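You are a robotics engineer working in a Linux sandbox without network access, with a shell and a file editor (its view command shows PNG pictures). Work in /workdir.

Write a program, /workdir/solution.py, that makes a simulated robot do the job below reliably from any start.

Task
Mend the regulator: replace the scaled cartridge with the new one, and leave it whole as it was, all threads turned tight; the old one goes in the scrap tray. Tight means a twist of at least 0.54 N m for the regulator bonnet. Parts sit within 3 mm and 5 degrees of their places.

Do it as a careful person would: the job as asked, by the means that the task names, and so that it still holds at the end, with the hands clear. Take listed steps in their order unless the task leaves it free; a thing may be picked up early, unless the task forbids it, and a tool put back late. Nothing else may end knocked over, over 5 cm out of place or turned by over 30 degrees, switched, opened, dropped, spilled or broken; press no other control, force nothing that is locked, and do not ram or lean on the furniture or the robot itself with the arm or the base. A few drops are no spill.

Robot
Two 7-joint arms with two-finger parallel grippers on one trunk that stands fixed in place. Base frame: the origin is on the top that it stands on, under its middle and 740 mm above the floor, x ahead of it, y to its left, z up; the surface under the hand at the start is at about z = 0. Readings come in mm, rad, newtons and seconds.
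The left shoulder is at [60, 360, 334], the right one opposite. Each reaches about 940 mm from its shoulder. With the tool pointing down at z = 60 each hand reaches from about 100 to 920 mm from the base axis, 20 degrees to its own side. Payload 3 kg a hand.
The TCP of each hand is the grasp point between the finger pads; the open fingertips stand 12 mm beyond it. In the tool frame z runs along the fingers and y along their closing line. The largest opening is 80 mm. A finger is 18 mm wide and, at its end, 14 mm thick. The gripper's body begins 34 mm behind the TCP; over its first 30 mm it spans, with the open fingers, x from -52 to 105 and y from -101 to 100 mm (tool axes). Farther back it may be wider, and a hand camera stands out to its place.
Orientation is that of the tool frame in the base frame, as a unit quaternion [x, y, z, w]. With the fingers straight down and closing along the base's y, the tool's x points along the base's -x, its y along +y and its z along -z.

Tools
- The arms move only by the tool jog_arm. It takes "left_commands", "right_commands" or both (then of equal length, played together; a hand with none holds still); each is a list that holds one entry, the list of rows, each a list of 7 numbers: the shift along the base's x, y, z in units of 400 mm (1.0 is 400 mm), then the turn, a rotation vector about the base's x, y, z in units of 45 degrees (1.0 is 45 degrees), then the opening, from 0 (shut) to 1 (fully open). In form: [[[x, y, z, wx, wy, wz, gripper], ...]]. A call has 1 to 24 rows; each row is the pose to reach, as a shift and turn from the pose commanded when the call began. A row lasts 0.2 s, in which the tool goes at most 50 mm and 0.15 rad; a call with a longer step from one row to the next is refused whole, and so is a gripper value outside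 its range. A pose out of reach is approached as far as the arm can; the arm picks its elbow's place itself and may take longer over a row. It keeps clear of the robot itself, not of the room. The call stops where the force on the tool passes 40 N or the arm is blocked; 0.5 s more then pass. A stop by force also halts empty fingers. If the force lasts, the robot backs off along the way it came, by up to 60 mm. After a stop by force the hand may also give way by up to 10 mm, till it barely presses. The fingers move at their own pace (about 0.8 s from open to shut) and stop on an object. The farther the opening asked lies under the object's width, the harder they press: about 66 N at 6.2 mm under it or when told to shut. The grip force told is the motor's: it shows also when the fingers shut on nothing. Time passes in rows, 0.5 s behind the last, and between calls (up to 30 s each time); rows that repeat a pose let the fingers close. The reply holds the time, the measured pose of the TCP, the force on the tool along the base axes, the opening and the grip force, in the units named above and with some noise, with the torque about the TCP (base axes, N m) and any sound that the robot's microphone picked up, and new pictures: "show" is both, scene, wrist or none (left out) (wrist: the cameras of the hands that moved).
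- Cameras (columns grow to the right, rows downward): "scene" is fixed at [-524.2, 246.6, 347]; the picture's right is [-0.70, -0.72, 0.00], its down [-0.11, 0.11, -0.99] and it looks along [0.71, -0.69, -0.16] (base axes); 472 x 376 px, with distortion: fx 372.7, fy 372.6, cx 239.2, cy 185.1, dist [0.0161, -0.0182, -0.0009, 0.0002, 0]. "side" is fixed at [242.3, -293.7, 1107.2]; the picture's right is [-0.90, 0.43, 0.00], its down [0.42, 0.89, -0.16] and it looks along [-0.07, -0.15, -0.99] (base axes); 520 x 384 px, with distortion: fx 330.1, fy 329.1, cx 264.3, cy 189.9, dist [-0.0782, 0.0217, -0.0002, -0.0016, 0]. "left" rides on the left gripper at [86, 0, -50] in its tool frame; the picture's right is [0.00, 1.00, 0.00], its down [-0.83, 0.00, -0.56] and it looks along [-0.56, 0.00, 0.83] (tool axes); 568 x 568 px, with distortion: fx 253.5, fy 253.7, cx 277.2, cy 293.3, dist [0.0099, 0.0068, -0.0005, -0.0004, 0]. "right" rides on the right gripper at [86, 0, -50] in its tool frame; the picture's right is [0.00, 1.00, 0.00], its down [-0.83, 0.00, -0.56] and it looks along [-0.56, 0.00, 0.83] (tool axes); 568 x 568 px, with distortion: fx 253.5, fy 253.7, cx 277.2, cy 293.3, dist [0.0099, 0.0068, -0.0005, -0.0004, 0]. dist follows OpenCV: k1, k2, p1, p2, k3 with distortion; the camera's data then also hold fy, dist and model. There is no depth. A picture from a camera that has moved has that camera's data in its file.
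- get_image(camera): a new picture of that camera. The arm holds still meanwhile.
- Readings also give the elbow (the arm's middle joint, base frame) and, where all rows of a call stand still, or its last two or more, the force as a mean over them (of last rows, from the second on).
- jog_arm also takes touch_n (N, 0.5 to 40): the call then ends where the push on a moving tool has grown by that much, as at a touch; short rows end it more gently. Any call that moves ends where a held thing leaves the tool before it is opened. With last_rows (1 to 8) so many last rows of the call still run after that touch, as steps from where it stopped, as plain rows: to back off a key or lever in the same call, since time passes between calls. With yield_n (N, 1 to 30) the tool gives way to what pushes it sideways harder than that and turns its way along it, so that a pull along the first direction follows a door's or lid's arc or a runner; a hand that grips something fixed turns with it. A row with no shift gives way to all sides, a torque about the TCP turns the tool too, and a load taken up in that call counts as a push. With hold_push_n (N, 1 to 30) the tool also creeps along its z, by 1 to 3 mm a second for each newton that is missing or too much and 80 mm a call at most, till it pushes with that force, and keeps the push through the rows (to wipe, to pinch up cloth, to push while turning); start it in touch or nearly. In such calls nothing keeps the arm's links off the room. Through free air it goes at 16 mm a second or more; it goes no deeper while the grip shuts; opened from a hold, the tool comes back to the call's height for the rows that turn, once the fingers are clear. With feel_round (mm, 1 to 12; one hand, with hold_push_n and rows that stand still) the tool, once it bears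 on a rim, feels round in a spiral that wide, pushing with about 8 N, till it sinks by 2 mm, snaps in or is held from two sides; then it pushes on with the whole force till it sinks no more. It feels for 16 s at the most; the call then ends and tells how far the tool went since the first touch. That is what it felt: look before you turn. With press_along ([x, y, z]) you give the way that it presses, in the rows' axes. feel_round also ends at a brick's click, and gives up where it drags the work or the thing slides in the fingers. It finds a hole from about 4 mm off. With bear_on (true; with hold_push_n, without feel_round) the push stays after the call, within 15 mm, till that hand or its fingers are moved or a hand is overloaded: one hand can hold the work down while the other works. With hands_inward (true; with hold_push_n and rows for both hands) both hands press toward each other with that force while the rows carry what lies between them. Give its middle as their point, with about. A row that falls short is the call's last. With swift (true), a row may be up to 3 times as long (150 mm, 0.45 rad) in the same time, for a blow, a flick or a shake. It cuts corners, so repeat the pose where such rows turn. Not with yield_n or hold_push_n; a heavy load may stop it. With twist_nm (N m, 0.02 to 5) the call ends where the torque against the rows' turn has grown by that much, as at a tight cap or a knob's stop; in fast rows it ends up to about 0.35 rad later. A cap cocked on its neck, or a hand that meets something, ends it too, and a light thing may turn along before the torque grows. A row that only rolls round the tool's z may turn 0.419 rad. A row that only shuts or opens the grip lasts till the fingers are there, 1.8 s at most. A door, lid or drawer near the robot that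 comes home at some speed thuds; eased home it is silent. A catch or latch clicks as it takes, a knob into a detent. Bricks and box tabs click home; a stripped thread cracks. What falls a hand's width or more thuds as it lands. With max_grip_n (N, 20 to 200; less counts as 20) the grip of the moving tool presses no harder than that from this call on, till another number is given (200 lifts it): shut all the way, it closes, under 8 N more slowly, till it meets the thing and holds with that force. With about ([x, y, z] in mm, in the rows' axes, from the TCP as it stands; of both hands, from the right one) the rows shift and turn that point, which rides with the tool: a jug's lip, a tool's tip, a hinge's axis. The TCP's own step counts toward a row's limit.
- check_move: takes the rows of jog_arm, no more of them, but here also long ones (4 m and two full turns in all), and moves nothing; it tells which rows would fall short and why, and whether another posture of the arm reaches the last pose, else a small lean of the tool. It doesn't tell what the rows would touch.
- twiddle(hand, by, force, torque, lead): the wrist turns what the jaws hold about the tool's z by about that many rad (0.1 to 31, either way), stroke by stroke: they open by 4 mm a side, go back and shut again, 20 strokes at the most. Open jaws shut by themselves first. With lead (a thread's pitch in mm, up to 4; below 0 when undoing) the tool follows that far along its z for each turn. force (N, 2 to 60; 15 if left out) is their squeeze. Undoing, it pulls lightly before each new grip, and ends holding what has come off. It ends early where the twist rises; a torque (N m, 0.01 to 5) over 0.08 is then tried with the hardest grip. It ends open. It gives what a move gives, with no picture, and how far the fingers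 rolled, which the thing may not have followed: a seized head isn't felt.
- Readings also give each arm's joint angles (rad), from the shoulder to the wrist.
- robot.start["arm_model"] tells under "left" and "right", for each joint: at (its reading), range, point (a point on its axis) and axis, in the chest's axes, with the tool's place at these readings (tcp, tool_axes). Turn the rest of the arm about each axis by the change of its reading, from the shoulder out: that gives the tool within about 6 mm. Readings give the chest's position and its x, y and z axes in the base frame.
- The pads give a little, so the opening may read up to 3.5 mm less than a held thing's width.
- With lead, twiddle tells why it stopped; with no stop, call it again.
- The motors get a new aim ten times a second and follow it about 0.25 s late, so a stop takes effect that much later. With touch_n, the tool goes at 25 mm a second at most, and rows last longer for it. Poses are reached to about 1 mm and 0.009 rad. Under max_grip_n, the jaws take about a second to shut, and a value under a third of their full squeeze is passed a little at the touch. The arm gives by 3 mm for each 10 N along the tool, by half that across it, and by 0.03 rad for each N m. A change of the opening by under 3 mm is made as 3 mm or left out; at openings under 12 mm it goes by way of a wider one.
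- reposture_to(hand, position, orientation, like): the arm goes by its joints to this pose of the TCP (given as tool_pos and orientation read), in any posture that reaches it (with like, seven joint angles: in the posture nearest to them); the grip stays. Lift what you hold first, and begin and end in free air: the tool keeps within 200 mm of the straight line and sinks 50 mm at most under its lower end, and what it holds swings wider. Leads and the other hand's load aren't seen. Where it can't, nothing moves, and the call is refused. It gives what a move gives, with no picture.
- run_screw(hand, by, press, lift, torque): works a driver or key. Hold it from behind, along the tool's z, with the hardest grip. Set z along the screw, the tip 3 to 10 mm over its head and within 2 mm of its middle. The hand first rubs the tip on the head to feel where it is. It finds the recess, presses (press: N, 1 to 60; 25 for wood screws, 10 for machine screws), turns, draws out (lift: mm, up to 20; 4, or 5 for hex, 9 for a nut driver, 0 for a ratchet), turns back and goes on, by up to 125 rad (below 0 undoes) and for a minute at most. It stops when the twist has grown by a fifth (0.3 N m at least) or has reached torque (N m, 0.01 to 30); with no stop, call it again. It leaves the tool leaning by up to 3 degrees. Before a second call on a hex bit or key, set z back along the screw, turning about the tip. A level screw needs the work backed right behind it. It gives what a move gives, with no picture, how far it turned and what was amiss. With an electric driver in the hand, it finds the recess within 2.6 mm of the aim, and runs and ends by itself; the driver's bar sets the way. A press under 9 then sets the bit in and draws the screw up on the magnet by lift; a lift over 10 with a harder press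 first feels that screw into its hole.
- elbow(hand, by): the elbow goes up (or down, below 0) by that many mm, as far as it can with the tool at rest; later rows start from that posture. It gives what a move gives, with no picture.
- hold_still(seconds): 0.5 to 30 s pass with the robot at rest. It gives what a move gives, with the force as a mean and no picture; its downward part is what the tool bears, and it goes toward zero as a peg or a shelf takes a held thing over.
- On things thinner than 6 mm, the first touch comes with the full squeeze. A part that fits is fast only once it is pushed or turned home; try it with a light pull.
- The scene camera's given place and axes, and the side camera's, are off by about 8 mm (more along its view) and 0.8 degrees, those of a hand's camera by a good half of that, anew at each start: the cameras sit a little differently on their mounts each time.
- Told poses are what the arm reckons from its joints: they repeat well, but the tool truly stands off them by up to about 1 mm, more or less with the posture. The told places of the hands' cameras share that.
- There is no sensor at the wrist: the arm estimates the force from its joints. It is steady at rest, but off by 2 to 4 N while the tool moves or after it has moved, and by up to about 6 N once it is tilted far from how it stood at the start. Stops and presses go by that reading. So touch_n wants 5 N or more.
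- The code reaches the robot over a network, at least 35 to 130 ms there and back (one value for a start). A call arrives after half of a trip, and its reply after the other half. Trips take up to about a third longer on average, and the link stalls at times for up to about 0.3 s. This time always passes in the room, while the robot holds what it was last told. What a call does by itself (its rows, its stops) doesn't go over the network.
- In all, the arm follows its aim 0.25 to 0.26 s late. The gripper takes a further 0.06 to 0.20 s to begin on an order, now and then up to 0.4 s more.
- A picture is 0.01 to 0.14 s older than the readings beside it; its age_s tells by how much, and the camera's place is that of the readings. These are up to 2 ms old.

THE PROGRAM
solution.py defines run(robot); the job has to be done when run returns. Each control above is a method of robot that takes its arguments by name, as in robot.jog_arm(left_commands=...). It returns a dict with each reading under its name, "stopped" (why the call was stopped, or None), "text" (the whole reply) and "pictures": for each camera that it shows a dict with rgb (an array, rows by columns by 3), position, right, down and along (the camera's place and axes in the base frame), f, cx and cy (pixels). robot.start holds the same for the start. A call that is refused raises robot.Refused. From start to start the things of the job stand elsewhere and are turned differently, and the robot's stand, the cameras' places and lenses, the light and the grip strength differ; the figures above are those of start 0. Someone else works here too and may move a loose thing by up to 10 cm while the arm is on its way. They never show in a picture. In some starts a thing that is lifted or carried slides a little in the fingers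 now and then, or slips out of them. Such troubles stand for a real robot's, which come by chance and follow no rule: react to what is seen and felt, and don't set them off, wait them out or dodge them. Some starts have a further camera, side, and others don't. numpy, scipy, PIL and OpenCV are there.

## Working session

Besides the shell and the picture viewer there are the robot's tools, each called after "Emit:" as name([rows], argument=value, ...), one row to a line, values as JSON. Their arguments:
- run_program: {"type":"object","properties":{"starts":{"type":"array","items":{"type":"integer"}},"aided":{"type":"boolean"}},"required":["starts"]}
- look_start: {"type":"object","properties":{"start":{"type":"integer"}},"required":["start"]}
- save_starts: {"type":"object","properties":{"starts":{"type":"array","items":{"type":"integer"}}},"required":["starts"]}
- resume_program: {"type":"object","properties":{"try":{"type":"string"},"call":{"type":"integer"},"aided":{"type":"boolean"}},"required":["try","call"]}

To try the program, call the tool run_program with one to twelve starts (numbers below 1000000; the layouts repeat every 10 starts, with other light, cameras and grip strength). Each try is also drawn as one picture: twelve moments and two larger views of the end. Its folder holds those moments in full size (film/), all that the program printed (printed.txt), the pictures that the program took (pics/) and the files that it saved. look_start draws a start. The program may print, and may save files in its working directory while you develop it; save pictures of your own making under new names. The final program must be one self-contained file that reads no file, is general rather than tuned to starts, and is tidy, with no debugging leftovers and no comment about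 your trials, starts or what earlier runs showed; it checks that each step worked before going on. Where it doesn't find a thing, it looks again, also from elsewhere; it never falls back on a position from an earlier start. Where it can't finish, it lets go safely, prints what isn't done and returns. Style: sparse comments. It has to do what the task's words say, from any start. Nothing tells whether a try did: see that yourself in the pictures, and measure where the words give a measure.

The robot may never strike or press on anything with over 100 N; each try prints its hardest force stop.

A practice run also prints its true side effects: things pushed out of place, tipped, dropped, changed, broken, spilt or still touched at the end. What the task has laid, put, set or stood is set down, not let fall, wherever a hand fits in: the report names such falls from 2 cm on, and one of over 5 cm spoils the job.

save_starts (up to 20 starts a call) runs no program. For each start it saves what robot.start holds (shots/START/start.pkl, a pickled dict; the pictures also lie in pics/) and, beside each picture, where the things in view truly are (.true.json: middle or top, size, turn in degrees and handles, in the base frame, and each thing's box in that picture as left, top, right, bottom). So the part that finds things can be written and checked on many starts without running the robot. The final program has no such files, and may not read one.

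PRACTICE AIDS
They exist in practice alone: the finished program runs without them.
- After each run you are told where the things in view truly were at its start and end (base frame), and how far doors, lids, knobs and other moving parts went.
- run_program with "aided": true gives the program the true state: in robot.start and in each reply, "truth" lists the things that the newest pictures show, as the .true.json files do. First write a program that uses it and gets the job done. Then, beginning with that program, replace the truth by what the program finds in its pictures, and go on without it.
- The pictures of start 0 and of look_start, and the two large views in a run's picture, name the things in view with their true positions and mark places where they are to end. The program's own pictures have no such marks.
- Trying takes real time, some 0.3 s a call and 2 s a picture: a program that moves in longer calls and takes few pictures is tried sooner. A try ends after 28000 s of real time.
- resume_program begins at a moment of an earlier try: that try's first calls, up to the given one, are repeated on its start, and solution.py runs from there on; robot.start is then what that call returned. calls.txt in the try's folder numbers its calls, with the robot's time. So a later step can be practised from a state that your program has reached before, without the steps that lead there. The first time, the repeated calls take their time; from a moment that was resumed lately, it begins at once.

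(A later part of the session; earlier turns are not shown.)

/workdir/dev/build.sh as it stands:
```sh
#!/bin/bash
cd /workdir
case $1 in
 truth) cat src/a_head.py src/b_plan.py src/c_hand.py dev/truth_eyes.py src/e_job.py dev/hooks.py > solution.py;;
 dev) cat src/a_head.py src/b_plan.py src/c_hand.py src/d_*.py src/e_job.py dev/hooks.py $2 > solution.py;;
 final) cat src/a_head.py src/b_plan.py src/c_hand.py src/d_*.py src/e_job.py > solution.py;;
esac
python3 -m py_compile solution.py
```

```bash
cd /workdir; cat src/b_plan.py src/c_hand.py
```

```text
# Kinematics, obstacles and planning

class Arm:
    """An arm's kinematics, with balls that cover its links and its hand."""

    def __init__(self, start, name):
        model = start['arm_model'][name]
        chest, axes = np.array(start['chest position']), np.array(start['chest axes'])
        self.zero = np.array(model['at'])
        self.low, self.high = np.array(model['range']).T
        self.point = np.array(model['point']) @ axes + chest
        self.axis = unit(np.array(model['axis']) @ axes)
        self.tcp = np.array(model['tcp']) @ axes + chest
        self.tool = Rotation.from_matrix((np.array(model['tool_axes']) @ axes).T).as_matrix()
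        self.cross = np.cross(np.eye(3), self.axis[:, None])
        self.shoulder, elbow, wrist = self.point[[1, 3, 5]]
        upper = unit(self.point[2] - self.shoulder)
        fore = self.axis[4] * np.sign(self.axis[4] @ (wrist - elbow))
        side = self.axis[5] * (-1 if name == 'left' else 1)
        rods = [(1, self.shoulder - 60 * self.axis[1], self.shoulder + 60 * self.axis[1], 65, 3),
                (1, self.shoulder - 165 * UP, self.shoulder - 100 * UP, 68, 2),
                (2, self.shoulder + 90 * upper, self.shoulder + 225 * upper, 62, 3),
                (3, elbow - 55 * self.axis[3], elbow + 55 * self.axis[3], 60, 3),
                (4, wrist - 310 * fore, wrist - 215 * fore, 60, 3),
                (5, wrist - 160 * fore + 65 * side, wrist - 60 * fore + 85 * side, 42, 3),
                (5, wrist + 80 * side, wrist, 52, 3)]
        hand = [(6, (0, 0, -242), (0, 0, -142), 50, 3), (7, (0, 0, -110), (0, 0, -110), 48, 1),
                (7, (0, -68, -80), (0, 68, -80), 33, 5),
                (7, (-11, -82, -54), (-11, 82, -54), 20, 7), (7, (11, -82, -54), (11, 82, -54), 20, 7),
                (7, (48, 0, -72), (86, 0, -56), 22, 3), (7, (-33, 0, -56), (-33, 0, -56), 21, 1),
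                (7, (0, -38, -22), (0, 38, -22), 15, 2), (7, (0, -32, 0), (0, 32, 0), 13, 2),
                (7, (0, 0, 0), (0, 0, 32), 27, 2)]
        rods += [(link, self.tcp + self.tool @ a, self.tcp + self.tool @ b, r, n) for link, a, b, r, n in hand]
        self.link = np.concatenate([[link] * n for link, _, _, _, n in rods])
        self.ball = np.concatenate([np.linspace(a, b, n) for _, a, b, _, n in rods])
        self.radius = np.concatenate([[float(r)] * n for _, _, _, r, n in rods])
        from_end = np.arange(len(self.link))[::-1]
        self.load, self.finger = from_end < 2, (from_end >= 2) & (from_end < 6)
        self.pairs = np.nonzero((self.link[:, None] <= 2) & (self.link >= 5) | (self.link[:, None] == 3) & (self.link >= 6))

    def frames(self, q):
        turn = np.atleast_2d(q) - self.zero
        sin, cos = np.sin(turn)[..., None, None], np.cos(turn)[..., None, None]
        step = np.eye(3) + sin * self.cross + (1 - cos) * (self.cross @ self.cross)
        rot, shift = np.tile(np.eye(3), (len(turn), 8, 1, 1)), np.zeros((len(turn), 8, 3))
        for j in range(7):
            rot[:, j + 1] = rot[:, j] @ step[:, j]
            shift[:, j + 1] = shift[:, j] + (rot[:, j] - rot[:, j + 1]) @ self.point[j]
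        return rot, shift

    def pose(self, q):
        tcp, tool, _ = self.motion(q)
        return tcp[0], tool[0]

    def balls(self, q):
        rot, shift = self.frames(q)
        return np.einsum('nkij,kj->nki', rot[:, self.link], self.ball) + shift[:, self.link]

    def motion(self, q):
        """The tool's pose, and its motion by each joint with 300 mm counted as one rad."""
        rot, shift = self.frames(q)
        tcp = rot[:, 7] @ self.tcp + shift[:, 7]
        axis = np.einsum('nkij,kj->nki', rot[:, :7], self.axis)
        point = np.einsum('nkij,kj->nki', rot[:, :7], self.point) + shift[:, :7]
        return tcp, rot[:, 7] @ self.tool, np.concatenate([np.cross(axis, tcp[:, None] - point) / 300, axis], 2)

    def agility(self, q):
        return np.linalg.svd(self.motion(q)[2], compute_uv=False)[:, -1]

    def solve(self, q, position, orientation, rounds):
        """Least joint motion from the postures q to a pose; also gives what was left to go."""
        q = np.array(np.atleast_2d(q), float)
        for _ in range(rounds):
            tcp, tool, moves = self.motion(q)
            turn = Rotation.from_matrix(orientation @ tool.transpose(0, 2, 1)).as_rotvec()
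            error = np.concatenate([(position - tcp) / 300, turn], 1)
            step = (moves @ np.linalg.solve(moves.transpose(0, 2, 1) @ moves + 1e-4 * np.eye(6), error[..., None]))[..., 0]
            q = np.clip(q + step / np.maximum(1, 2 * abs(step).max(1))[:, None], self.low, self.high)
        return q, 300 * norm(error)


def box(pose, low, high):
    middle, half = np.add(low, high) / 2, np.subtract(high, low) / 2
    rot = spin(pose[2])

    def distance(p):
        out = abs((p - at(pose, 0)) @ rot - middle) - half
        return norm(np.maximum(out, 0)) + np.minimum(out.max(-1), 0)
    return distance


def pillar(xy, radius, top):
    def distance(p):
        side, above = norm(p[..., :2] - xy[:2]) - radius, p[..., 2] - top
        return np.hypot(np.maximum(side, 0), np.maximum(above, 0)) + np.minimum(np.maximum(side, above), 0)
    return distance


def rod(a, b, radius):
    a, along = np.array(a, float), np.subtract(b, a)

    def distance(p):
        share = np.clip((p - a) @ along / (along @ along), 0, 1)
        return norm(p - a - share[..., None] * along) - radius
    return distance


def union(*shapes):
    return lambda p: np.min([shape(p) for shape in shapes], 0)


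def leaflet_shape(pose):
    body, face = box(pose, (-100, -214, 0), (100, 214, 268)), spin(pose[2]) @ [-0.892, 0, 0.451]
    return lambda p: np.maximum(body(p), (p - at(pose, 0)) @ face - 90)


def regulator_shape(pose):
    return union(box(pose, (-45, -130, 0), (45, 130, 5)), box(pose, (-25, -138, 0), (25, 138, 68)), pillar(pose, 29, 78))


def part_shape(part, place):
    heights = np.linspace(part.profile[0][0], part.profile[-1][0], 7)
    radii = np.interp(heights, *zip(*part.profile))
    centres = at(place.xy, place.z) + np.outer(heights - part.hold, axis_of(place.yaw, place.rise))
    return lambda p: (norm(p[..., None, :] - centres) - radii).min(-1)


def walls_shape(pose):
    """The walls behind and beside the bench, with their pipes; pose is the regulator's."""
    return union(box(pose, (450, -3000, 0), (3000, 3000, 3000)), box(pose, (390, -3000, 580), (3000, 3000, 900)),
                 box(pose, (-3000, -3000, 0), (3000, -770, 3000)))


def stand_shape(arms):
    origin = np.zeros(3)
    feet = [box(at(arm.shoulder, 0), low, high) for arm in arms
            for low, high in (((-155, -95, 0), (75, 95, 25)), ((-150, -70, 0), (65, 70, 140)))]
    return union(pillar(origin, 56, 85), box(origin, (-112, -37, 60), (57, 37, 114)), rod((0, 0, 100), (-180, 0, 1000), 24),
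                 box(origin, (-300, -130, 900), (-40, 130, 1200)), *feet)


def line(a, b):
    return np.linspace(a, b, int(abs(b - a).max() / 0.04) + 2)


def grow(tree, aim, clear):
    branch = tree[np.argmin(norm(np.array([branch[-1] for branch in tree]) - aim))]
    steps = line(branch[-1], aim)
    reach = np.cumprod(clear(steps)).sum()
    if reach < min(4, len(steps)):
        return None
    tree.append(branch + [steps[reach - 1 if reach == len(steps) else reach - 2]])
    return tree[-1]


def shorten(way, clear):
    dense = np.vstack([np.linspace(a, b, 4, endpoint=False) for a, b in zip(way, way[1:])] + [way[-1]])
    short, i = [dense[0]], 0
    while i < len(dense) - 1:
        i = next((j for j in range(len(dense) - 1, i + 1, -1) if clear(line(dense[i], dense[j])).all()), i + 1)
        short.append(dense[i])
    return short


Station = namedtuple('Station', 'q xy yaw lean sweep room')


class Planner:
    """Finds postures and joint paths for one arm that keep clear of the room and the other arm."""

    def __init__(self, arm, shapes, other, loaded=False):
        self.arm, self.shapes, self.loaded = arm, shapes, loaded
        self.used = ~arm.load | loaded
        self.others = other[0].balls(other[1])[0][~other[0].load], other[0].radius[~other[0].load]

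    def room(self, q, touch=None):
        """Clearance of the postures q. At work the hand may come close to the bench and to the things named in touch."""
        arm = self.arm
        balls = arm.balls(q)
        centres, radii = self.others
        squares = (balls ** 2).sum(-1)[..., None] + (centres ** 2).sum(-1) - 2 * balls @ centres.T
        gaps = {name: shape(balls) - arm.radius for name, shape in self.shapes.items()}
        gaps['other arm'] = (np.sqrt(abs(squares)) - radii).min(-1) - arm.radius - 10
        gaps['bench'] = balls[..., 2] - arm.radius - (75 if touch is None else np.array([75] * 6 + [25, 0])[arm.link])
        for name in () if touch is None else gaps.keys() & {'bench', *touch}:
            gaps[name] = np.where(arm.finger | arm.load, np.inf, gaps[name] * np.where(arm.link == 7, 4, 1))
        gap = (np.min(list(gaps.values()), 0) - np.where(arm.link < 6, 12, 0))[:, self.used & (arm.link > 1)].min(1)
        a, b = arm.pairs
        own = (norm(balls[:, a] - balls[:, b]) - arm.radius[a] - arm.radius[b])[:, self.used[b]].min(1)
        limits = np.minimum(q - arm.low, arm.high - q).reshape(-1, 7).min(1)
        return np.minimum.reduce([gap, own, 250 * limits])

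    def follow(self, q, poses, touch):
        """Clearance and ease of straight moves through the poses, and the postures at their end."""
        room, ease = self.room(q, touch), np.inf
        for position, orientation in poses:
            ahead, miss = self.arm.solve(q, position, orientation, 4)
            room = np.minimum(room, self.room(ahead, touch))
            jump = abs(ahead - q)[:, :6].max(1)
            ease = np.minimum(ease, np.min([200 - 200 * miss, 130 - 200 * jump, 250 * self.arm.agility(ahead) - 18], 0))
            q = ahead
        return room, ease, q

    def seeds(self, position, count):
        arm = self.arm
        q = RANDOM.normal([0, 0, 0, 2.2, 0, 1.2, -0.8], [0.9, 0.7, 0.9, 0.5, 0.9, 0.5, 1.5], (count, 7))
        aim = position - arm.shoulder
        q[:, 0] += np.arctan2(aim[1], aim[0]) * np.sign(arm.axis[0, 2])
        return np.clip(q, arm.low + 0.1, arm.high - 0.1)

    def best(self, near, position, yaw, lean, judge):
        """Evolves postures for a position, and the yaw if none is given; gives the best one with its yaw and its room by judge."""
        arm, loose = self.arm, yaw is None
        q = np.vstack([self.seeds(position, 260), near + RANDOM.normal(0, 0.2, (60, 7))])
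        yaws = RANDOM.uniform(-np.pi, np.pi, len(q)) if loose else np.full(len(q), yaw)
        pool = []
        for spread, rounds in ((0.3, 25), (0.2, 9), (0.12, 7), (0.06, 6), (0, 6)):
            q, miss = arm.solve(q, position, down(yaws, lean), rounds)
            q, yaws = q[miss < 0.5], yaws[miss < 0.5]
            if len(q):
                room = judge(q, yaws)
                merit = np.minimum(room, 35) + 0.05 * np.minimum(room, 90) - 2.5 * norm((q - near) * [1, 1, 1, 1, 1, 1, 0.4])
                pool = sorted(pool + list(zip(merit, q, yaws, room)), key=lambda entry: -entry[0])[:24]
            if not pool:
                return near, 0.0, -np.inf
            parents = [pool[i % len(pool)] for i in range(96)]
            q = np.array([entry[1] for entry in parents]) + RANDOM.normal(0, spread, (96, 7))
            yaws = np.array([entry[2] for entry in parents]) + RANDOM.normal(0, spread * loose, 96)
        return pool[0][1:]

    def station(self, near, position, touch, yaw=None, lean=0.0, sweep=0.0):
        """A posture from which the hand can go straight down to a position, and turn there by half of sweep either way."""
        def judge(q, yaws):
            *rooms, bottom = self.follow(q, [(between, down(yaws, lean)) for between in np.linspace(top, position, 5)[1:]], touch)
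            for way in (-0.5, 0.5) if sweep else ():
                turns = way * np.linspace(0, sweep, int(sweep / 0.7) + 2)[1:]
                rooms += self.follow(bottom, [(position, down(yaws + turn)) for turn in turns], touch)[:2]
            return np.min([self.room(q), *rooms], 0)
        top = at(position, max(position[2], HOVER))
        q, yaw, room = self.best(near, top, yaw, lean, judge)
        return Station(q, position[:2], yaw, lean, sweep, room)

    def path(self, start, goal):
        """Joint waypoints from start to goal. A load goes the straight way where it can, else the shortest of a few."""
        ends = np.array([start, goal])
        rooms = self.room(ends)
        for margin, tries in ((22, 0),) * self.loaded + ((32, 150), (20, 300), (8, 1000)):
            def clear(q):
                near_an_end = (rooms - 40 / margin + margin * abs(q[:, None] - ends).max(2)).min(1)
                return self.room(q) >= np.minimum(margin, near_an_end)
            if clear(line(start, goal)).all():
                return [goal]
            way = self.detour(start, goal, clear, tries)
            if way:
                ways = filter(None, [way] + [self.detour(start, goal, clear, tries // 2) for _ in range(5 * self.loaded)])
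                return min(ways, key=self.length)[1:]
        raise Trouble('no clear path for the arm')

    def length(self, way):
        places = self.arm.motion(np.vstack([line(a, b) for a, b in zip(way, way[1:])]))[0]
        return norm(np.diff(places, axis=0) * [1, 1, 2]).sum()

    def detour(self, start, goal, clear, tries):
        """Grows a tree from each end until the two meet."""
        trees = [[[start]], [[goal]]]
        for n in range(tries):
            grown, other = trees[n % 2], trees[1 - n % 2]
            aim = start + RANDOM.uniform() * (goal - start) + RANDOM.normal(0, 0.3 + n / 600, 7)
            branch = grow(grown, np.clip(aim, self.arm.low, self.arm.high), clear)
            meeting = branch and grow(other, branch[-1], clear)
            if meeting and np.allclose(meeting[-1], branch[-1]):
                way = branch + meeting[-2::-1]
                return shorten(way[::-1] if n % 2 else way, clear)
        return None

# Moving a hand

class Refusal(Trouble):
    """The robot did not take a call."""


class Cramped(Trouble):
    """The arm fell short of a pose."""


class Hand:
    """One arm with its gripper and camera; readings is shared by both and always holds the latest reply."""

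    def __init__(self, robot, name, readings):
        self.robot, self.name, self.readings = robot, name, readings
        self.arm = Arm(robot.start, name)
        self.opening, self.aim, self.aim_rot = min(self.gap, 80), self.pos, self.rot
        self.part = self.grasp = self.lost = None
        camera = robot.start['pictures'][name]
        self.camera_place = (camera['position'] - self.pos) @ self.rot
        self.camera_axes = np.array([camera[key] for key in ('right', 'down', 'along')]) @ self.rot
        self.mount = np.zeros(6)
        self.rest = self.perch = None

    def read(self, key):
        return np.array(self.readings[f'{self.name}_{key}'], float)

    pos = property(lambda self: self.read('tool_pos'))
    rot = property(lambda self: Rotation.from_quat(self.read('orientation')).as_matrix())
    yaw = property(lambda self: np.arctan2(-self.rot[0, 1], self.rot[1, 1]))
    q = property(lambda self: self.read('joint angles'))
    gap = property(lambda self: float(self.read('finger_gap')))
    force = property(lambda self: self.read('force'))
    resting = property(lambda self: abs(self.q - self.rest).max() < 0.35)
    twist = property(lambda self: self.read('ft_torque')[2])

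    def call(self, control, **arguments):
        try:
            reply = getattr(self.robot, control)(**arguments)
        except self.robot.Refused as refusal:
            raise Refusal(f'a move was refused ({refusal})')
        self.readings.update(reply)
        if reply['stopped']:
            self.aim, self.aim_rot = self.pos, self.rot
        if self.part and self.gap < 7:
            self.lost, self.part = self.part, None
            raise Trouble(f'the {self.lost.name} slipped out of the fingers')
        return reply['stopped']

    def jog(self, shifts, turns, **options):
        """Rows of shifts and turns from the aim, which is the pose last commanded; gives the reason of a stop."""
        rows = [[*map(float, shift / 400), *map(float, turn / (np.pi / 4)), self.opening / 80] for shift, turn in zip(shifts, turns)]
        self.aim = self.aim + shifts[-1]
        self.aim_rot = Rotation.from_rotvec(turns[-1]).as_matrix() @ self.aim_rot
        return self.call('jog_arm', **{f'{self.name}_commands': [rows]}, **options)

    def tie_aim(self):
        """Without a load the hand stands within a hair of its aim."""
        self.aim = np.clip(self.aim, self.pos - 0.7, self.pos + 0.7)
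        turn = Rotation.from_matrix(self.aim_rot @ self.rot.T).as_rotvec()
        self.aim_rot = Rotation.from_rotvec(np.clip(turn, -0.007, 0.007)).as_matrix() @ self.rot

    def shift(self, by, turn=(0, 0, 0), step=35.0, turn_step=0.13, touch=None, **options):
        by, turn, slack = np.array(by, float), np.array(turn, float), self.force
        count = int(max(norm(by) / step, norm(turn) / turn_step)) + 1
        for first in range(0, count, 22):
            if touch:
                options['touch_n'] = float(np.clip(touch - (slack - self.force) @ unit(by), 5, touch))
            shares = np.arange(1, min(22, count - first) + 1) / count
            shares = np.append(shares, shares[-1])
            stopped = self.jog(np.outer(shares, by), np.outer(shares, turn), **options)
            if stopped:
                return stopped
        return None

    def toward(self, position, orientation, **options):
        return self.shift(position - self.aim, Rotation.from_matrix(orientation @ self.aim_rot.T).as_rotvec(), **options)

    def go(self, position, orientation, within=2.0, **options):
        """A straight move through free air."""
        for _ in range(3):
            stopped = self.toward(position, orientation, **options)
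            if stopped:
                raise Trouble(f'the {self.name} hand was stopped on its way ({stopped})')
            self.tie_aim()
            if norm(position - self.aim) < within:
                return
        if norm(position - self.aim) > 3:
            raise Cramped(f'the {self.name} hand did not reach its aim')

    def feel(self, position, orientation, force=LIGHT, step=4.0, expected=np.inf):
        """Goes down until it touches at the expected height, or twice at another; False if the way was free."""
        for _ in range(6):
            if not self.toward(position, orientation, step=step, touch=force):
                return False
            if abs(self.pos[2] - expected) < 1.8:
                break
            expected, step = self.pos[2], min(step, 1.3)
            self.aim[:2] = position[:2]
            self.shift(2.5 * UP)
        return True

    def set_opening(self, opening):
        self.opening = float(min(opening, 80))
        if opening:
            self.part = None
        self.jog(np.zeros((3, 3)), np.zeros((3, 3)))

    def open_for(self, width):
        self.set_opening(width + 24)

    def release(self):
        self.open_for(self.gap)

    def grip(self, part, width):
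        self.set_opening(0)
        if abs(self.gap - width) > 3:
            self.lost = part
            self.open_for(max(self.gap, width))
            raise Trouble(f'the fingers did not find the {part.name}')
        self.part = part

    def travel(self, planner, goal):
        """Goes by the joints along a planned path, and plans again where the arm has strayed from it."""
        for _ in range(10):
            last = self.q
            for corner in planner.path(last, goal):
                count = int(max(abs(corner - last)[:6].max() / 0.6, abs(corner - last)[6] / 1.2)) + 1
                if not all(self.step(planner, q) for q in np.linspace(last, corner, count + 1)[1:]):
                    break
                last = corner
            if norm(self.pos - self.arm.pose(goal)[0]) < 5 and abs(self.q - goal).max() < 0.7:
                return
        raise Trouble(f'the {self.name} arm did not keep to its path')

    def step(self, planner, q):
        position, orientation = self.arm.pose(q)
        try:
            stopped = self.call('reposture_to', hand=self.name, position=position.tolist(), like=q.tolist(),
                                orientation=Rotation.from_matrix(orientation).as_quat().tolist())
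        except Refusal:
            # Close to the robot itself only plain moves are taken.
            poses = [self.arm.pose(between) for between in np.linspace(self.q, q, 4)[1:]]
            if planner.follow(self.q, poses, None)[0][0] < -5:
                raise
            for pose in poses:
                self.go(*pose)
        else:
            if stopped:
                raise Trouble(f'the {self.name} arm was stopped on its way ({stopped})')
            self.aim, self.aim_rot = position, orientation
        return abs(self.q - q).max() < 0.35
```

```bash
cd /workdir; cat src/d_*.py
```

```text
# Pictures

def ramp(value, zero, one):
    return np.clip((value - zero) / (one - zero), 0, 1).astype(np.float32)


def disc(radius):
    return cv2.getStructuringElement(cv2.MORPH_ELLIPSE, (2 * int(radius) + 1,) * 2)


def mat_tone(tone):
    """The commonest tone among the greenest of a picture."""
    tones = cv2.GaussianBlur(tone, (0, 0), 2)[::4, ::4].reshape(-1, 3)
    tones = tones[tones[:, 2] > min(3.3, np.median(tones[:, 2]) - 0.1)]
    mat = np.median(tones[np.argsort(tones[:, 0] + 0.3 * tones[:, 1])[:len(tones) // 40]], 0)
    for _ in range(6):
        away = norm(tones[:, :2] - mat[:2])
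        mat = np.median(tones[away < away.min() + 0.09], 0)
    return mat if mat[0] < 0.02 and mat[1] < -0.05 else np.float32([-0.17, -0.23, 4.7])


class View:
    """A hand camera's picture. Colours are judged against the green mat, which cancels light and colour cast."""

    def __init__(self, picture, hand, hands):
        self.hand, self.rgb = hand, np.float32(picture['rgb'])
        self.axes = np.array([picture[key] for key in ('right', 'down', 'along')], float)
        self.focal = np.array([picture['f'], picture.get('fy', picture['f'])])
        self.middle = np.array([picture['cx'], picture['cy']])
        self.lens = np.array(picture.get('dist', np.zeros(5)), float)
        self.tool, self.gap = self.axes.T @ hand.camera_axes, hand.gap
        self.origin = hand.pos + self.tool @ hand.camera_place
        pixels = np.mgrid[1.5:self.rgb.shape[0]:4, 1.5:self.rgb.shape[1]:4][::-1].transpose(1, 2, 0)
        flat = cv2.undistortPoints(((pixels - self.middle) / self.focal).reshape(-1, 1, 2), np.eye(3), self.lens).reshape(pixels.shape)
        self.rays = unit(flat @ self.axes[:2] + self.axes[2])
        self.clear = self.full_size(~self.on_robot(hands) & (flat[..., 1] < 0.7))
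        red, green, blue = np.moveaxis(np.log(cv2.GaussianBlur(self.rgb, (0, 0), 0.7) + 4), 2, 0)
        tone = np.stack([red - green, blue - green, green], 2)
        red, blue, light = np.moveaxis(tone - mat_tone(tone), 2, 0)
        thing = np.maximum(ramp(np.hypot(red, blue), 0.07, 0.19), ramp(light, -1.5, -2.0))
        self.scale = self.focal[0] / self.origin[2]
        solid = cv2.morphologyEx(thing, cv2.MORPH_CLOSE, disc(1 + 2.5 * self.scale))
        brass, glare = thing * ramp(red - blue, 0.35, 0.65), ramp(self.rgb[..., 0], 225, 245)
        brass = np.maximum(brass, glare * cv2.dilate(brass, disc(1 + 7 * self.scale)))
        black, white = ramp(light, -0.45, -1.0), thing * (1 - brass) * ramp(light, -0.15, 0.2)
        self.layers = {'thing': solid, 'mat': 1 - solid, 'brass': brass, 'grey': solid * (1 - brass),
                       'black': black, 'lit': 1 - black, 'white': white, 'dull': 1 - white}

    def project(self, points, mount=None):
        """Pixels of points, with the error of the camera's mount taken out."""
        mount = self.hand.mount if mount is None else mount
        local = ((points - self.origin) @ self.axes.T - mount[:3]) @ Rotation.from_rotvec(mount[3:] / 300).as_matrix()
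        x, y = np.clip(np.moveaxis(local[..., :2], -1, 0) / np.maximum(local[..., 2], 1e-3), -1.6, 1.6)
        k1, k2, p1, p2, k3 = self.lens
        r2 = x * x + y * y
        scale = 1 + r2 * (k1 + r2 * (k2 + r2 * k3))
        return np.stack([x * scale + 2 * p1 * x * y + p2 * (r2 + 2 * x * x),
                         y * scale + 2 * p2 * x * y + p1 * (r2 + 2 * y * y)], -1) * self.focal + self.middle

    def full_size(self, mask):
        return cv2.resize(np.float32(mask), self.rgb.shape[1::-1])

    def on_robot(self, hands):
        """Which rays meet the robot itself or what it holds."""
        post = np.linspace((0, 0, 100), (-180, 0, 1000), 30)
        balls = [np.c_[post, np.full(30, 28)], [[0, 0, 30, 58], [25, 0, 95, 42], [-35, 0, 95, 42], [-80, 0, 95, 42]]]
        for hand in hands:
            arm = hand.arm
            balls.append(np.c_[arm.balls(hand.q)[0], arm.radius][~arm.load & ~arm.finger])
            balls.append([[*at(arm.shoulder, 60) - [back, 0, 0], 88] for back in (0, 70)])
            for side in (-1, 1):
                finger = [(0, side * (hand.gap / 2 + out), z) for out, z in ((6, 4), (8, -9), (14, -22), (20, -34))]
                balls.append(np.c_[hand.pos + finger @ hand.rot.T, [13, 14, 15, 17]])
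            if hand.part:
                along = np.linspace(8, hand.part.height - 8, 5)[:, None] - hand.part.hold
                balls.append(np.c_[hand.pos + (hand.grasp.point + along * hand.grasp.axis) @ hand.rot.T, np.full(5, hand.part.radius + 5)])
        balls = np.vstack(balls)
        centres = balls[:, :3] - self.origin
        keep = norm(centres) > balls[:, 3] + 22
        return (self.rays @ centres[keep].T > np.sqrt(norm(centres[keep]) ** 2 - balls[keep, 3] ** 2)).any(2)

    def sample(self, image, pixels):
        """The image at the pixels, which are rows of points; 0 outside it."""
        rows = np.float32(pixels)
        return np.vstack([cv2.remap(image, rows[i:i + 30000], None, cv2.INTER_LINEAR) for i in range(0, len(rows), 30000)])

    def edges(self, points, outward, reach, inner, outer, masked=True):
        """Looks along each outward direction for the step from the inner layer to the outer; gives places, directions and weights."""
        pixels = self.project(points)
        ways = unit(self.project(points + outward) - pixels)
        steps = np.arange(-reach - 3, reach + 3.1, 0.25)
        lines = pixels[:, None] + steps[:, None] * ways[:, None]
        inside, outside, clear = (np.cumsum(self.sample(image, lines), 1) for image in (self.layers[inner], self.layers[outer], self.clear))
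        contrast = (inside[:, 12:-12] - inside[:, :-24]) * (outside[:, 24:] - outside[:, 12:-12]) / 144
        if masked:
            contrast *= clear[:, 24:] - clear[:, :-24] > 23
        best = np.argmax(contrast - 0.1 * abs(steps[12:-12]) / reach, 1)
        return pixels + (steps[12 + best, None] + 0.125) * ways, ways, ramp(contrast.max(1), 0.25, 0.6)

    def pads(self):
        """Points on the edges of the black finger pads, and their outward directions."""
        sides = [((9, 2.5, 9.3), (9, 7.5, 9.3), (0, 0, 1)), ((-9, 2.5, -4.9), (-9, 7.5, -4.9), (0, 0, -1)),
                 ((9, 8.8, -3), (9, 8.8, 8), (0, 1, 0)), ((5, 8.7, -4.9), (-6, 8.7, -4.9), (0, 1, 0)),
                 ((-9, 0.4, -4), (-9, 0.4, -1), (0, -1, 0))]
        points = np.vstack([np.linspace(a, b, 5) for a, b, _ in sides]) + [0, self.gap / 2, 0]
        outward = np.repeat([way for _, _, way in sides], 5, 0)
        points, outward = (np.vstack([half, half * [1, -1, 1]]) for half in (points, outward))
        return self.origin + (points - self.hand.camera_place) @ self.tool.T, outward @ self.tool.T


def find_mount(views):
    """Sets the error of a hand camera's mount from where the pads stand in its pictures."""
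    def likeness(mount):
        return sum(way * view.sample(view.layers['lit'], view.project(points + 2 * way * outward, mount)[None]).sum()
                   for view, (points, outward) in zip(views, rims) for way in (-1, 1))
    rims, hand = [view.pads() for view in views], views[0].hand
    hand.mount = max((np.array([x, y, z, 0, 0, 0.]) for x in range(-16, 17, 2) for y in range(-16, 17, 2) for z in range(-24, 25, 6)), key=likeness)
    for reach in (6, 4, 2):
        found = [view.edges(*rim, reach, 'black', 'lit', False) for view, rim in zip(views, rims)]

        def misses(mount):
            return np.concatenate([weights * np.arcsinh(((view.project(points, mount) - pixels) * ways).sum(1))
                                   for view, (points, _), (pixels, ways, weights) in zip(views, rims, found)])
        hand.mount = least_squares(lambda mount: np.r_[misses(mount) / len(views) ** 0.5, mount / [4, 4, 8, 1.2, 1.2, 1.5]],
                                   hand.mount, loss='soft_l1').x


# What the things look like. A look gives, for a view and some poses, groups of points with the layer expected there.

def lattice(xs, ys, z):
    return np.array([(x, y, z) for x in xs for y in ys], float)


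def border(half_x, half_y, z, count, share=0.9):
    """Points along the sides of a rectangle, and their outward directions."""
    along = np.linspace(-share, share, count)
    sides = [(lattice([way * half_x], along * half_y, z), (way, 0, 0)) for way in (-1, 1)]
    sides += [(lattice(along[::2] * half_x, [way * half_y], z), (0, way, 0)) for way in (-1, 1)]
    return np.vstack([points for points, _ in sides]), np.vstack([np.tile(way, (len(points), 1)) for points, way in sides])


def rigid_look(*groups):
    def look(view, poses):
        return [(layer, points @ spin(poses[:, 2]).transpose(0, 2, 1) + (poses * [1, 1, 0])[:, None]) for layer, points in groups]
    return look


def on_leaflet(points):
    """Points of the leaflet's sloping face, given from its middle, upward and sideways."""
    return points[:, :1] * [0.451, 0, 0.892] + points * [0, 1, 0] + [-29, 0, 132.5]


REGULATOR_LOOK = rigid_look(('brass', np.vstack([lattice([0], (-80, -60, -35, 35, 60, 80), 48), [(0, 0, z) for z in (70, 100, 125)]])),
                            ('grey', lattice((-34, 34), (-120, -90, -60, 60, 90, 120), 5)), ('mat', border(56, 146, 3, 7)[0]))
TRAY_LOOK = rigid_look(('grey', border(42, 57, 20, 5)[0]), ('thing', lattice((-20, 20), (-30, 0, 30), 4)), ('mat', border(58, 73, 20, 5)[0]))
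LEAFLET_LOOK = rigid_look(('white', on_leaflet(border(135, 197, 0, 7)[0])), ('dull', on_leaflet(border(162, 224, 0, 7)[0])),
                          ('mat', lattice([-112], np.linspace(-200, 200, 7), 0)))


def plate_rim(view, pose):
    points, outward = border(45, 130, 5, 40, 0.96)
    points, outward = placed(points, pose), outward @ spin(pose[2]).T
    points[((view.origin - points) * outward).sum(1) > 0, 2] = 0
    return points, outward


def leaflet_rim(view, pose):
    points, outward = border(148.5, 210, 0, 30)
    return placed(on_leaflet(points), pose), (on_leaflet(points + outward) - on_leaflet(points)) @ spin(pose[2]).T


def round_rim(part, stance, count):
    """The outermost points of a part as a view sees it, and their outward directions; a pose is that of its held point."""
    heights, radii = np.array(part.profile, float).T
    angles = np.arange(count)[:, None] * TURN / count

    def rim(view, poses):
        axis = axis_of(poses[..., 2], stance[0])[..., None, :]
        foot = (poses * [1, 1, 0] + stance[1] * UP)[..., None, :] - part.hold * axis - view.origin
        ray = unit(foot + part.height / 2 * axis)
        side = unit(np.cross(ray, view.axes[1]))
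        outward = np.cos(angles) * side + np.sin(angles) * np.cross(ray, side)
        radial = unit(outward - (outward * axis).sum(-1, keepdims=True) * axis)
        out, far = ((foot * way).sum(-1)[..., None] + (axis * way).sum(-1)[..., None] * heights + (radial * way).sum(-1)[..., None] * radii
                    for way in (outward, ray))
        ring = np.argmax(out / np.maximum(far, 1), -1)[..., None]
        return view.origin + foot + heights[ring] * axis + radii[ring] * radial, outward
    return rim


def round_look(part, stance):
    rim = round_rim(part, stance, 14)

    def look(view, poses):
        points, outward = rim(view, poses)
        core = (points[:, ::2] + 2 * points.mean(1, keepdims=True)) / 3
        groups = [('unknown', np.hstack([points - 3 * outward, core])), (part.colour, points - 4 * outward), ('ground', points + 4 * outward)]
        if part is NEW:
            groups.append(('brass', (poses * [1, 1, 0] + stance[1] * UP)[:, None] + 3 * outward[:, ::4]))
        return groups
    return look


def match(views, look, poses):
    """How well the views together agree with a thing at each of the poses, from 0 to 1."""
    hits = seen = 0
    for view in views:
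        groups = [(layer, view.project(points)) for layer, points in look(view, poses)]
        clear = [view.sample(view.clear, pixels) for _, pixels in groups]
        hits = hits + np.array([(view.sample(view.layers[layer], pixels) * free).mean(1) for (layer, pixels), free in zip(groups, clear)])
        seen = seen + np.array([free.mean(1) for free in clear])
    return (hits / (seen + 0.15 * np.maximum(1 - seen, 0) + 1e-6)).prod(0) * ramp(seen.mean(0), 0.3, 0.85)


def search(views, look, places, yaws):
    """The best score and pose among these places and yaws."""
    best = 0.0, np.zeros(3)
    for yaw in yaws if len(places) else ():
        poses = np.c_[places, np.full(len(places), yaw)]
        scores = match(views, look, poses)
        best = max(best, (scores.max(), poses[scores.argmax()]), key=lambda found: found[0])
    return best


def grid(centre, reach, step):
    line = np.arange(-reach, reach + 0.1, step)
    return np.stack(np.meshgrid(line + centre[0], line + centre[1], indexing='ij'), -1)


def mat_map(views, places, z=0.0):
    """For a grid of places: how surely a view shows the bare mat there, and whether any view shows the place at all."""
    mat = seen = 0
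    for view in views:
        pixels = view.project(np.dstack([places, np.full(places.shape[:2], z)]))
        mat = np.maximum(mat, view.sample(cv2.erode(view.layers['mat'] * view.clear, disc(1)), pixels))
        seen = np.maximum(seen, view.sample(view.clear, pixels))
    return mat > 0.6, seen > 0.5


def trace(views, rim, pose, inner, reaches):
    """Fits a thing's pose to its rim against the mat; also gives the share of the rim that agrees."""
    scale = np.array([1, 1, 50, 1.0])
    start = state = np.r_[pose, 0] * scale
    for reach in reaches:
        found = [view.edges(*rim(view, (state / scale)[:3]), reach, inner, 'mat') for view in views]
        weights = np.concatenate([weights for _, _, weights in found])

        def misses(state):
            return np.concatenate([((view.project(rim(view, (state / scale)[:3])[0]) - pixels) * ways).sum(1) + state[3]
                                   for view, (pixels, ways, _) in zip(views, found)])
        state = least_squares(lambda state: np.r_[weights * np.arcsinh(misses(state) / max(0.7, reach / 4)), (state - start) / [20, 20, 20, 1]],
                              state, loss='soft_l1').x
    return (state / scale)[:3], np.mean(weights * (abs(misses(state)) < 2))


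def find_part(views, part, stances, places, yaws=np.arange(24) * TURN / 24):
    """The best score and Place for a part, with its held point over one of these places."""
    best = 0.0, None
    near = [cv2.dilate(view.layers['unknown'] * view.clear, disc(1 + 22 * view.scale)) for view in views]
    for stance in stances:
        upright, points = stance[0] == UPRIGHT, np.insert(places, 2, stance[1], 1)[:, None]
        likely = places[np.max([view.sample(image, view.project(points))[:, 0] for view, image in zip(views, near)], 0) > 0.7]
        look = round_look(part, stance)
        score, pose = search(views, look, likely, [0] if upright else yaws)
        if score > 0.15:
            score, pose = search(views, look, grid(pose, 4, 1).reshape(-1, 2), [0] if upright else pose[2] + np.linspace(-0.2, 0.2, 7))
        if score > best[0]:
            best = score, Place(pose[:2], pose[2], *stance)
    return best


class Bench:
    """What is known of the bench and the things on it. places holds the loose parts, also those in the regulator."""
    CELL = 8

    def __init__(self, hands):
        self.fixed = {'stand': stand_shape([hand.arm for hand in hands])}
        self.cells = grid((200, 0), 1000, self.CELL)
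        self.regulator = self.tray = self.leaflet = self.bare = self.top = None
        self.places, self.stack, self.missing = {}, set(), {}

    @property
    def shapes(self):
        shapes = {**self.fixed, **{part.name: part_shape(part, place) for part, place in self.places.items()}}
        if self.regulator is not None:
            shapes['regulator'] = union(regulator_shape(self.regulator), *(shapes.pop(part.name) for part in self.stack))
            shapes['walls'] = walls_shape(self.regulator)
        if self.tray is not None:
            shapes['tray'] = box(self.tray, (-51, -66, 0), (51, 66, 26))
        if self.leaflet is not None:
            shapes['leaflet'] = leaflet_shape(self.leaflet)
        return shapes

    def apart(self, places, but=()):
        """How far places on the bench are from the known things."""
        return union(*(shape for name, shape in self.shapes.items() if name not in but))(np.insert(places, 2, 15, -1))

    def inside(self, mask):
        """How deep each cell lies in a mask."""
        return cv2.distanceTransform(np.uint8(mask), cv2.DIST_L2, 3) * self.CELL

    def lookup(self, table, places):
        cell = np.clip(np.round((places[..., :2] - self.cells[0, 0]) / self.CELL).astype(int), 0, len(table) - 1)
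        return table[cell[..., 0], cell[..., 1]]

    def put(self, part, place):
        self.take(part)
        self.places[part] = place

    def seat(self, part, foot):
        self.put(part, Place(self.regulator[:2], 0.0, UPRIGHT, foot + part.hold))
        self.stack.add(part)

    def take(self, part):
        self.places.pop(part, None)
        self.missing.pop(part, None)
        self.stack.discard(part)

    def height(self, part):
        """How high a part's held point is when it rests on the bench the way it does now."""
        return part.hold if self.places[part].rise == UPRIGHT else self.places[part].z

    def foot(self, part):
        return self.places[part].z - part.hold if part in self.stack else np.inf

    def lose(self, part, xy):
        """A part that is lost over the regulator counts as standing high on it."""
        self.take(part)
        if norm(xy - self.regulator[:2]) < 45:
            self.seat(part, part.seat + 30)
        self.missing[part] = xy

    def read(self, views):
        """Maps the bare mat and looks for the large things; True if all of them are found."""
        self.regulator = self.tray = self.leaflet = None
        self.bare, seen = mat_map(views, self.cells)
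        _, labels, stats, _ = cv2.connectedComponentsWithStats(cv2.morphologyEx(np.uint8(self.bare), cv2.MORPH_OPEN, disc(2)))
        areas = stats[1:, cv2.CC_STAT_AREA]
        if not len(areas):
            return False
        mat = np.uint8(np.isin(labels, 1 + np.nonzero(areas > 0.15 * areas.max())[0]))
        self.top = cv2.fillConvexPoly(np.zeros_like(mat), cv2.convexHull(cv2.findNonZero(mat)), 1) > 0
        depth = self.inside(self.top & ~self.bare) * seen

        def find(look, deep, yaws, least):
            score, pose = search(views, look, self.cells[(depth > deep) & (self.apart(self.cells, ['walls']) > 30)], yaws)
            near = grid(pose, 8, 4).reshape(-1, 2)
            return search(views, look, near, pose[2] + np.linspace(-0.1, 0.1, 5))[1] if score > least else None
        self.regulator = find(REGULATOR_LOOK, 25, np.arange(24) * np.pi / 24 - np.pi / 2, 0.36)
        self.leaflet = find(LEAFLET_LOOK, 50, np.arange(48) * TURN / 48, 0.25)
        if self.leaflet is not None:
            self.leaflet = trace(views, leaflet_rim, self.leaflet, 'white', (12, 6, 4))[0]
            if self.regulator is not None and (self.leaflet - self.regulator)[:2] @ axis_of(self.regulator[2], 0)[:2] < 0:
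                self.regulator[2] += np.pi
        self.tray = find(TRAY_LOOK, 25, np.arange(12) * np.pi / 12, 0.55)
        return all(pose is not None for pose in (self.regulator, self.tray, self.leaflet))

    def note_clutter(self, views):
        """Whatever else covers the mat counts as a low obstacle."""
        self.bare &= mat_map(views, self.cells, 22)[0]
        unknown = self.top & ~self.bare & (self.apart(self.cells) > 20) & (norm(self.cells - self.places[NEW].xy) > 60)
        side = self.inside(~cv2.morphologyEx(np.uint8(unknown), cv2.MORPH_OPEN, np.ones((2, 2))).astype(bool)) - self.CELL / 2
        self.fixed['clutter'] = lambda p: np.hypot(np.maximum(self.lookup(side, p), 0), np.maximum(p[..., 2] - 28, 0))

    def see_regulator(self, views):
        """Places the regulator more closely by its base plate."""
        places = grid(self.regulator, 16, 2).reshape(-1, 2)
        _, pose = search(views, REGULATOR_LOOK, places, self.regulator[2] + np.linspace(-0.1, 0.1, 5))
        pose, share = trace(views, plate_rim, pose, 'grey', (14, 8, 4, 3))
        if share < 0.15 or norm(pose[:2] - self.regulator[:2]) > 25:
            raise Trouble('the regulator is not seen clearly')
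        self.move_regulator(pose)

    def move_regulator(self, pose):
        self.regulator = pose
        for part in self.stack:
            self.places[part] = self.places[part]._replace(xy=pose[:2])

    def see_tray(self, view):
        places = grid(self.tray, 132, 4).reshape(-1, 2)
        score, pose = search([view], TRAY_LOOK, places, self.tray[2] + np.linspace(-0.75, 0.75, 13))
        if score < 0.3:
            raise Trouble('the scrap tray is not where it was')
        self.tray = pose

    def explain(self, view, part):
        """Tells in a view the things that are unknown, or may be the part, from the ground on which it may show."""
        known = union(*(shape for name, shape in self.shapes.items() if name != part.name))
        heights = np.r_[0:80:10, 80:min(280, view.origin[2] - 30):25][:, None, None, None]
        points = view.origin + view.rays * (heights - view.origin[2]) / np.minimum(view.rays[..., 2:], -0.05)
        covered = view.full_size((known(points).min(0) < 2) | ~self.lookup(self.top, points[0]))
        view.layers['unknown'] = cv2.morphologyEx(view.layers['thing'] * (1 - covered), cv2.MORPH_OPEN, disc(0.5 + 4.5 * view.scale))
        view.layers['ground'] = np.maximum(view.layers['mat'], 0.7 * covered)

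    def seek(self, part, views, near, reach, stances, *yaws):
        """The best score and Place for a part within reach of a place on the bench."""
        for view in views:
            self.explain(view, part)
        places = grid(near, reach, 4).reshape(-1, 2)
        return find_part(views, part, stances, places[self.lookup(self.top, places)], *yaws)

    def is_bare(self, view, xy):
        pixels = view.project(np.insert(grid(xy, 40, 5), 2, 0, -1))
        return (view.sample(view.layers['thing'] * view.clear, pixels) > 0.95).mean() < 0.12

    def spots(self, hands):
        """Places to park a part, those first that have the most free room round them for these hands."""
        shapes = self.shapes
        cells = self.cells[::2, ::2][((self.inside(self.bare) > 60) & (self.apart(self.cells) > 60))[::2, ::2]]
        tall = union(*(shapes[name] for name in ('stand', 'walls', 'leaflet') if name in shapes))
        ease = [tall(np.insert(cells, 2, 150, 1)) - 110, self.apart(cells) - 10, self.lookup(self.inside(self.top), cells)]
        for hand in hands:
            reach = norm(cells - hand.arm.shoulder[:2])
            ease += [reach - 260, 800 - reach]
        return cells[np.argsort(norm(cells - self.regulator[:2]) / 10 - np.minimum(np.min(ease, 0), 115))]
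```

```bash
cd /workdir; dev/build.sh dev && echo ok; cat dev/log.sh; ls; ls runs 2>/dev/null | tail -30; cat /tmp/mock.py
```

```text
ok
#!/bin/bash
sed -E 's/ +/ /g; s/, /,/g' /workdir/runs/$1*/log.txt | awk -v a=${2:-0} -v b=${3:-9999} '{if ($1+0>0) n=$1+0} n>=a && n<=b' | cut -c1-${4:-190}
__pycache__
dev
pics
runs
shots
solution.py
src
start0
view
011_start28
011_start29
011_start30
011_start31
011_start33
011_start37
012_start22
012_start25
012_start40
012_start41
012_start42
012_start43
012_start44
012_start45
012_start46
012_start47
012_start48
012_start49
013_start22
013_start25
013_start40
013_start41
013_start42
013_start43
013_start44
013_start45
013_start46
013_start47
013_start48
013_start49
# smoke test: replays the survey of an old run, then moves ideally
import sys, os, glob, pickle, numpy as np
os.chdir('/tmp'); os.makedirs('mk',exist_ok=True); os.chdir('mk')
exec(open('/workdir/solution.py').read())
d='/workdir/runs/011_start31'
start=pickle.load(open(d+'/p00.pkl','rb')); P=[pickle.load(open(d+'/p%02d.pkl'%i,'rb')) for i in range(1,5)]
class R:
    Refused=KeyError
    def __init__(s): s.start=start
job=Job(R())
for p in P:
    job.hands[0].readings.update(p['read']); h=job.hands[p['cam']=='left']
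    job.views.append(View(p['pic'],h,job.hands))
for h in job.hands: h.rest=h.q
SPY.append(type('S',(),{'n':0}))
import time; t=time.time()
job.survey(); _print(job.bench.places, time.time()-t)
st,job.main=job.choose_main(); _print(st, time.time()-t)
job.pick=lambda *a: _print('pick',a[0].name,a[2].room,a[3])
for p in (BONNET,SPRING): job.bench.take(p)
_print(job.fetch(OLD,job.tray_places(),['tray'])[1], time.time()-t)
job.bench.take(OLD)
_print(job.fetch(NEW,at(job.bench.regulator,38)[None],['regulator'])[1], time.time()-t)
for part in (NEW,SPRING,BONNET):
  for yaw in (0,1.5,3,4.5):
    job.bench.put(part,Place(np.array([260.,100]),yaw,*part.stances[1]))
    job.park=lambda *a: None
    try: _print(part.name,yaw,job.fetch(part,at(job.bench.regulator,part.seat)[None],['regulator'])[1].room, time.time()-t)
    except Trouble as e: _print(e)
    job.bench.take(part)
```

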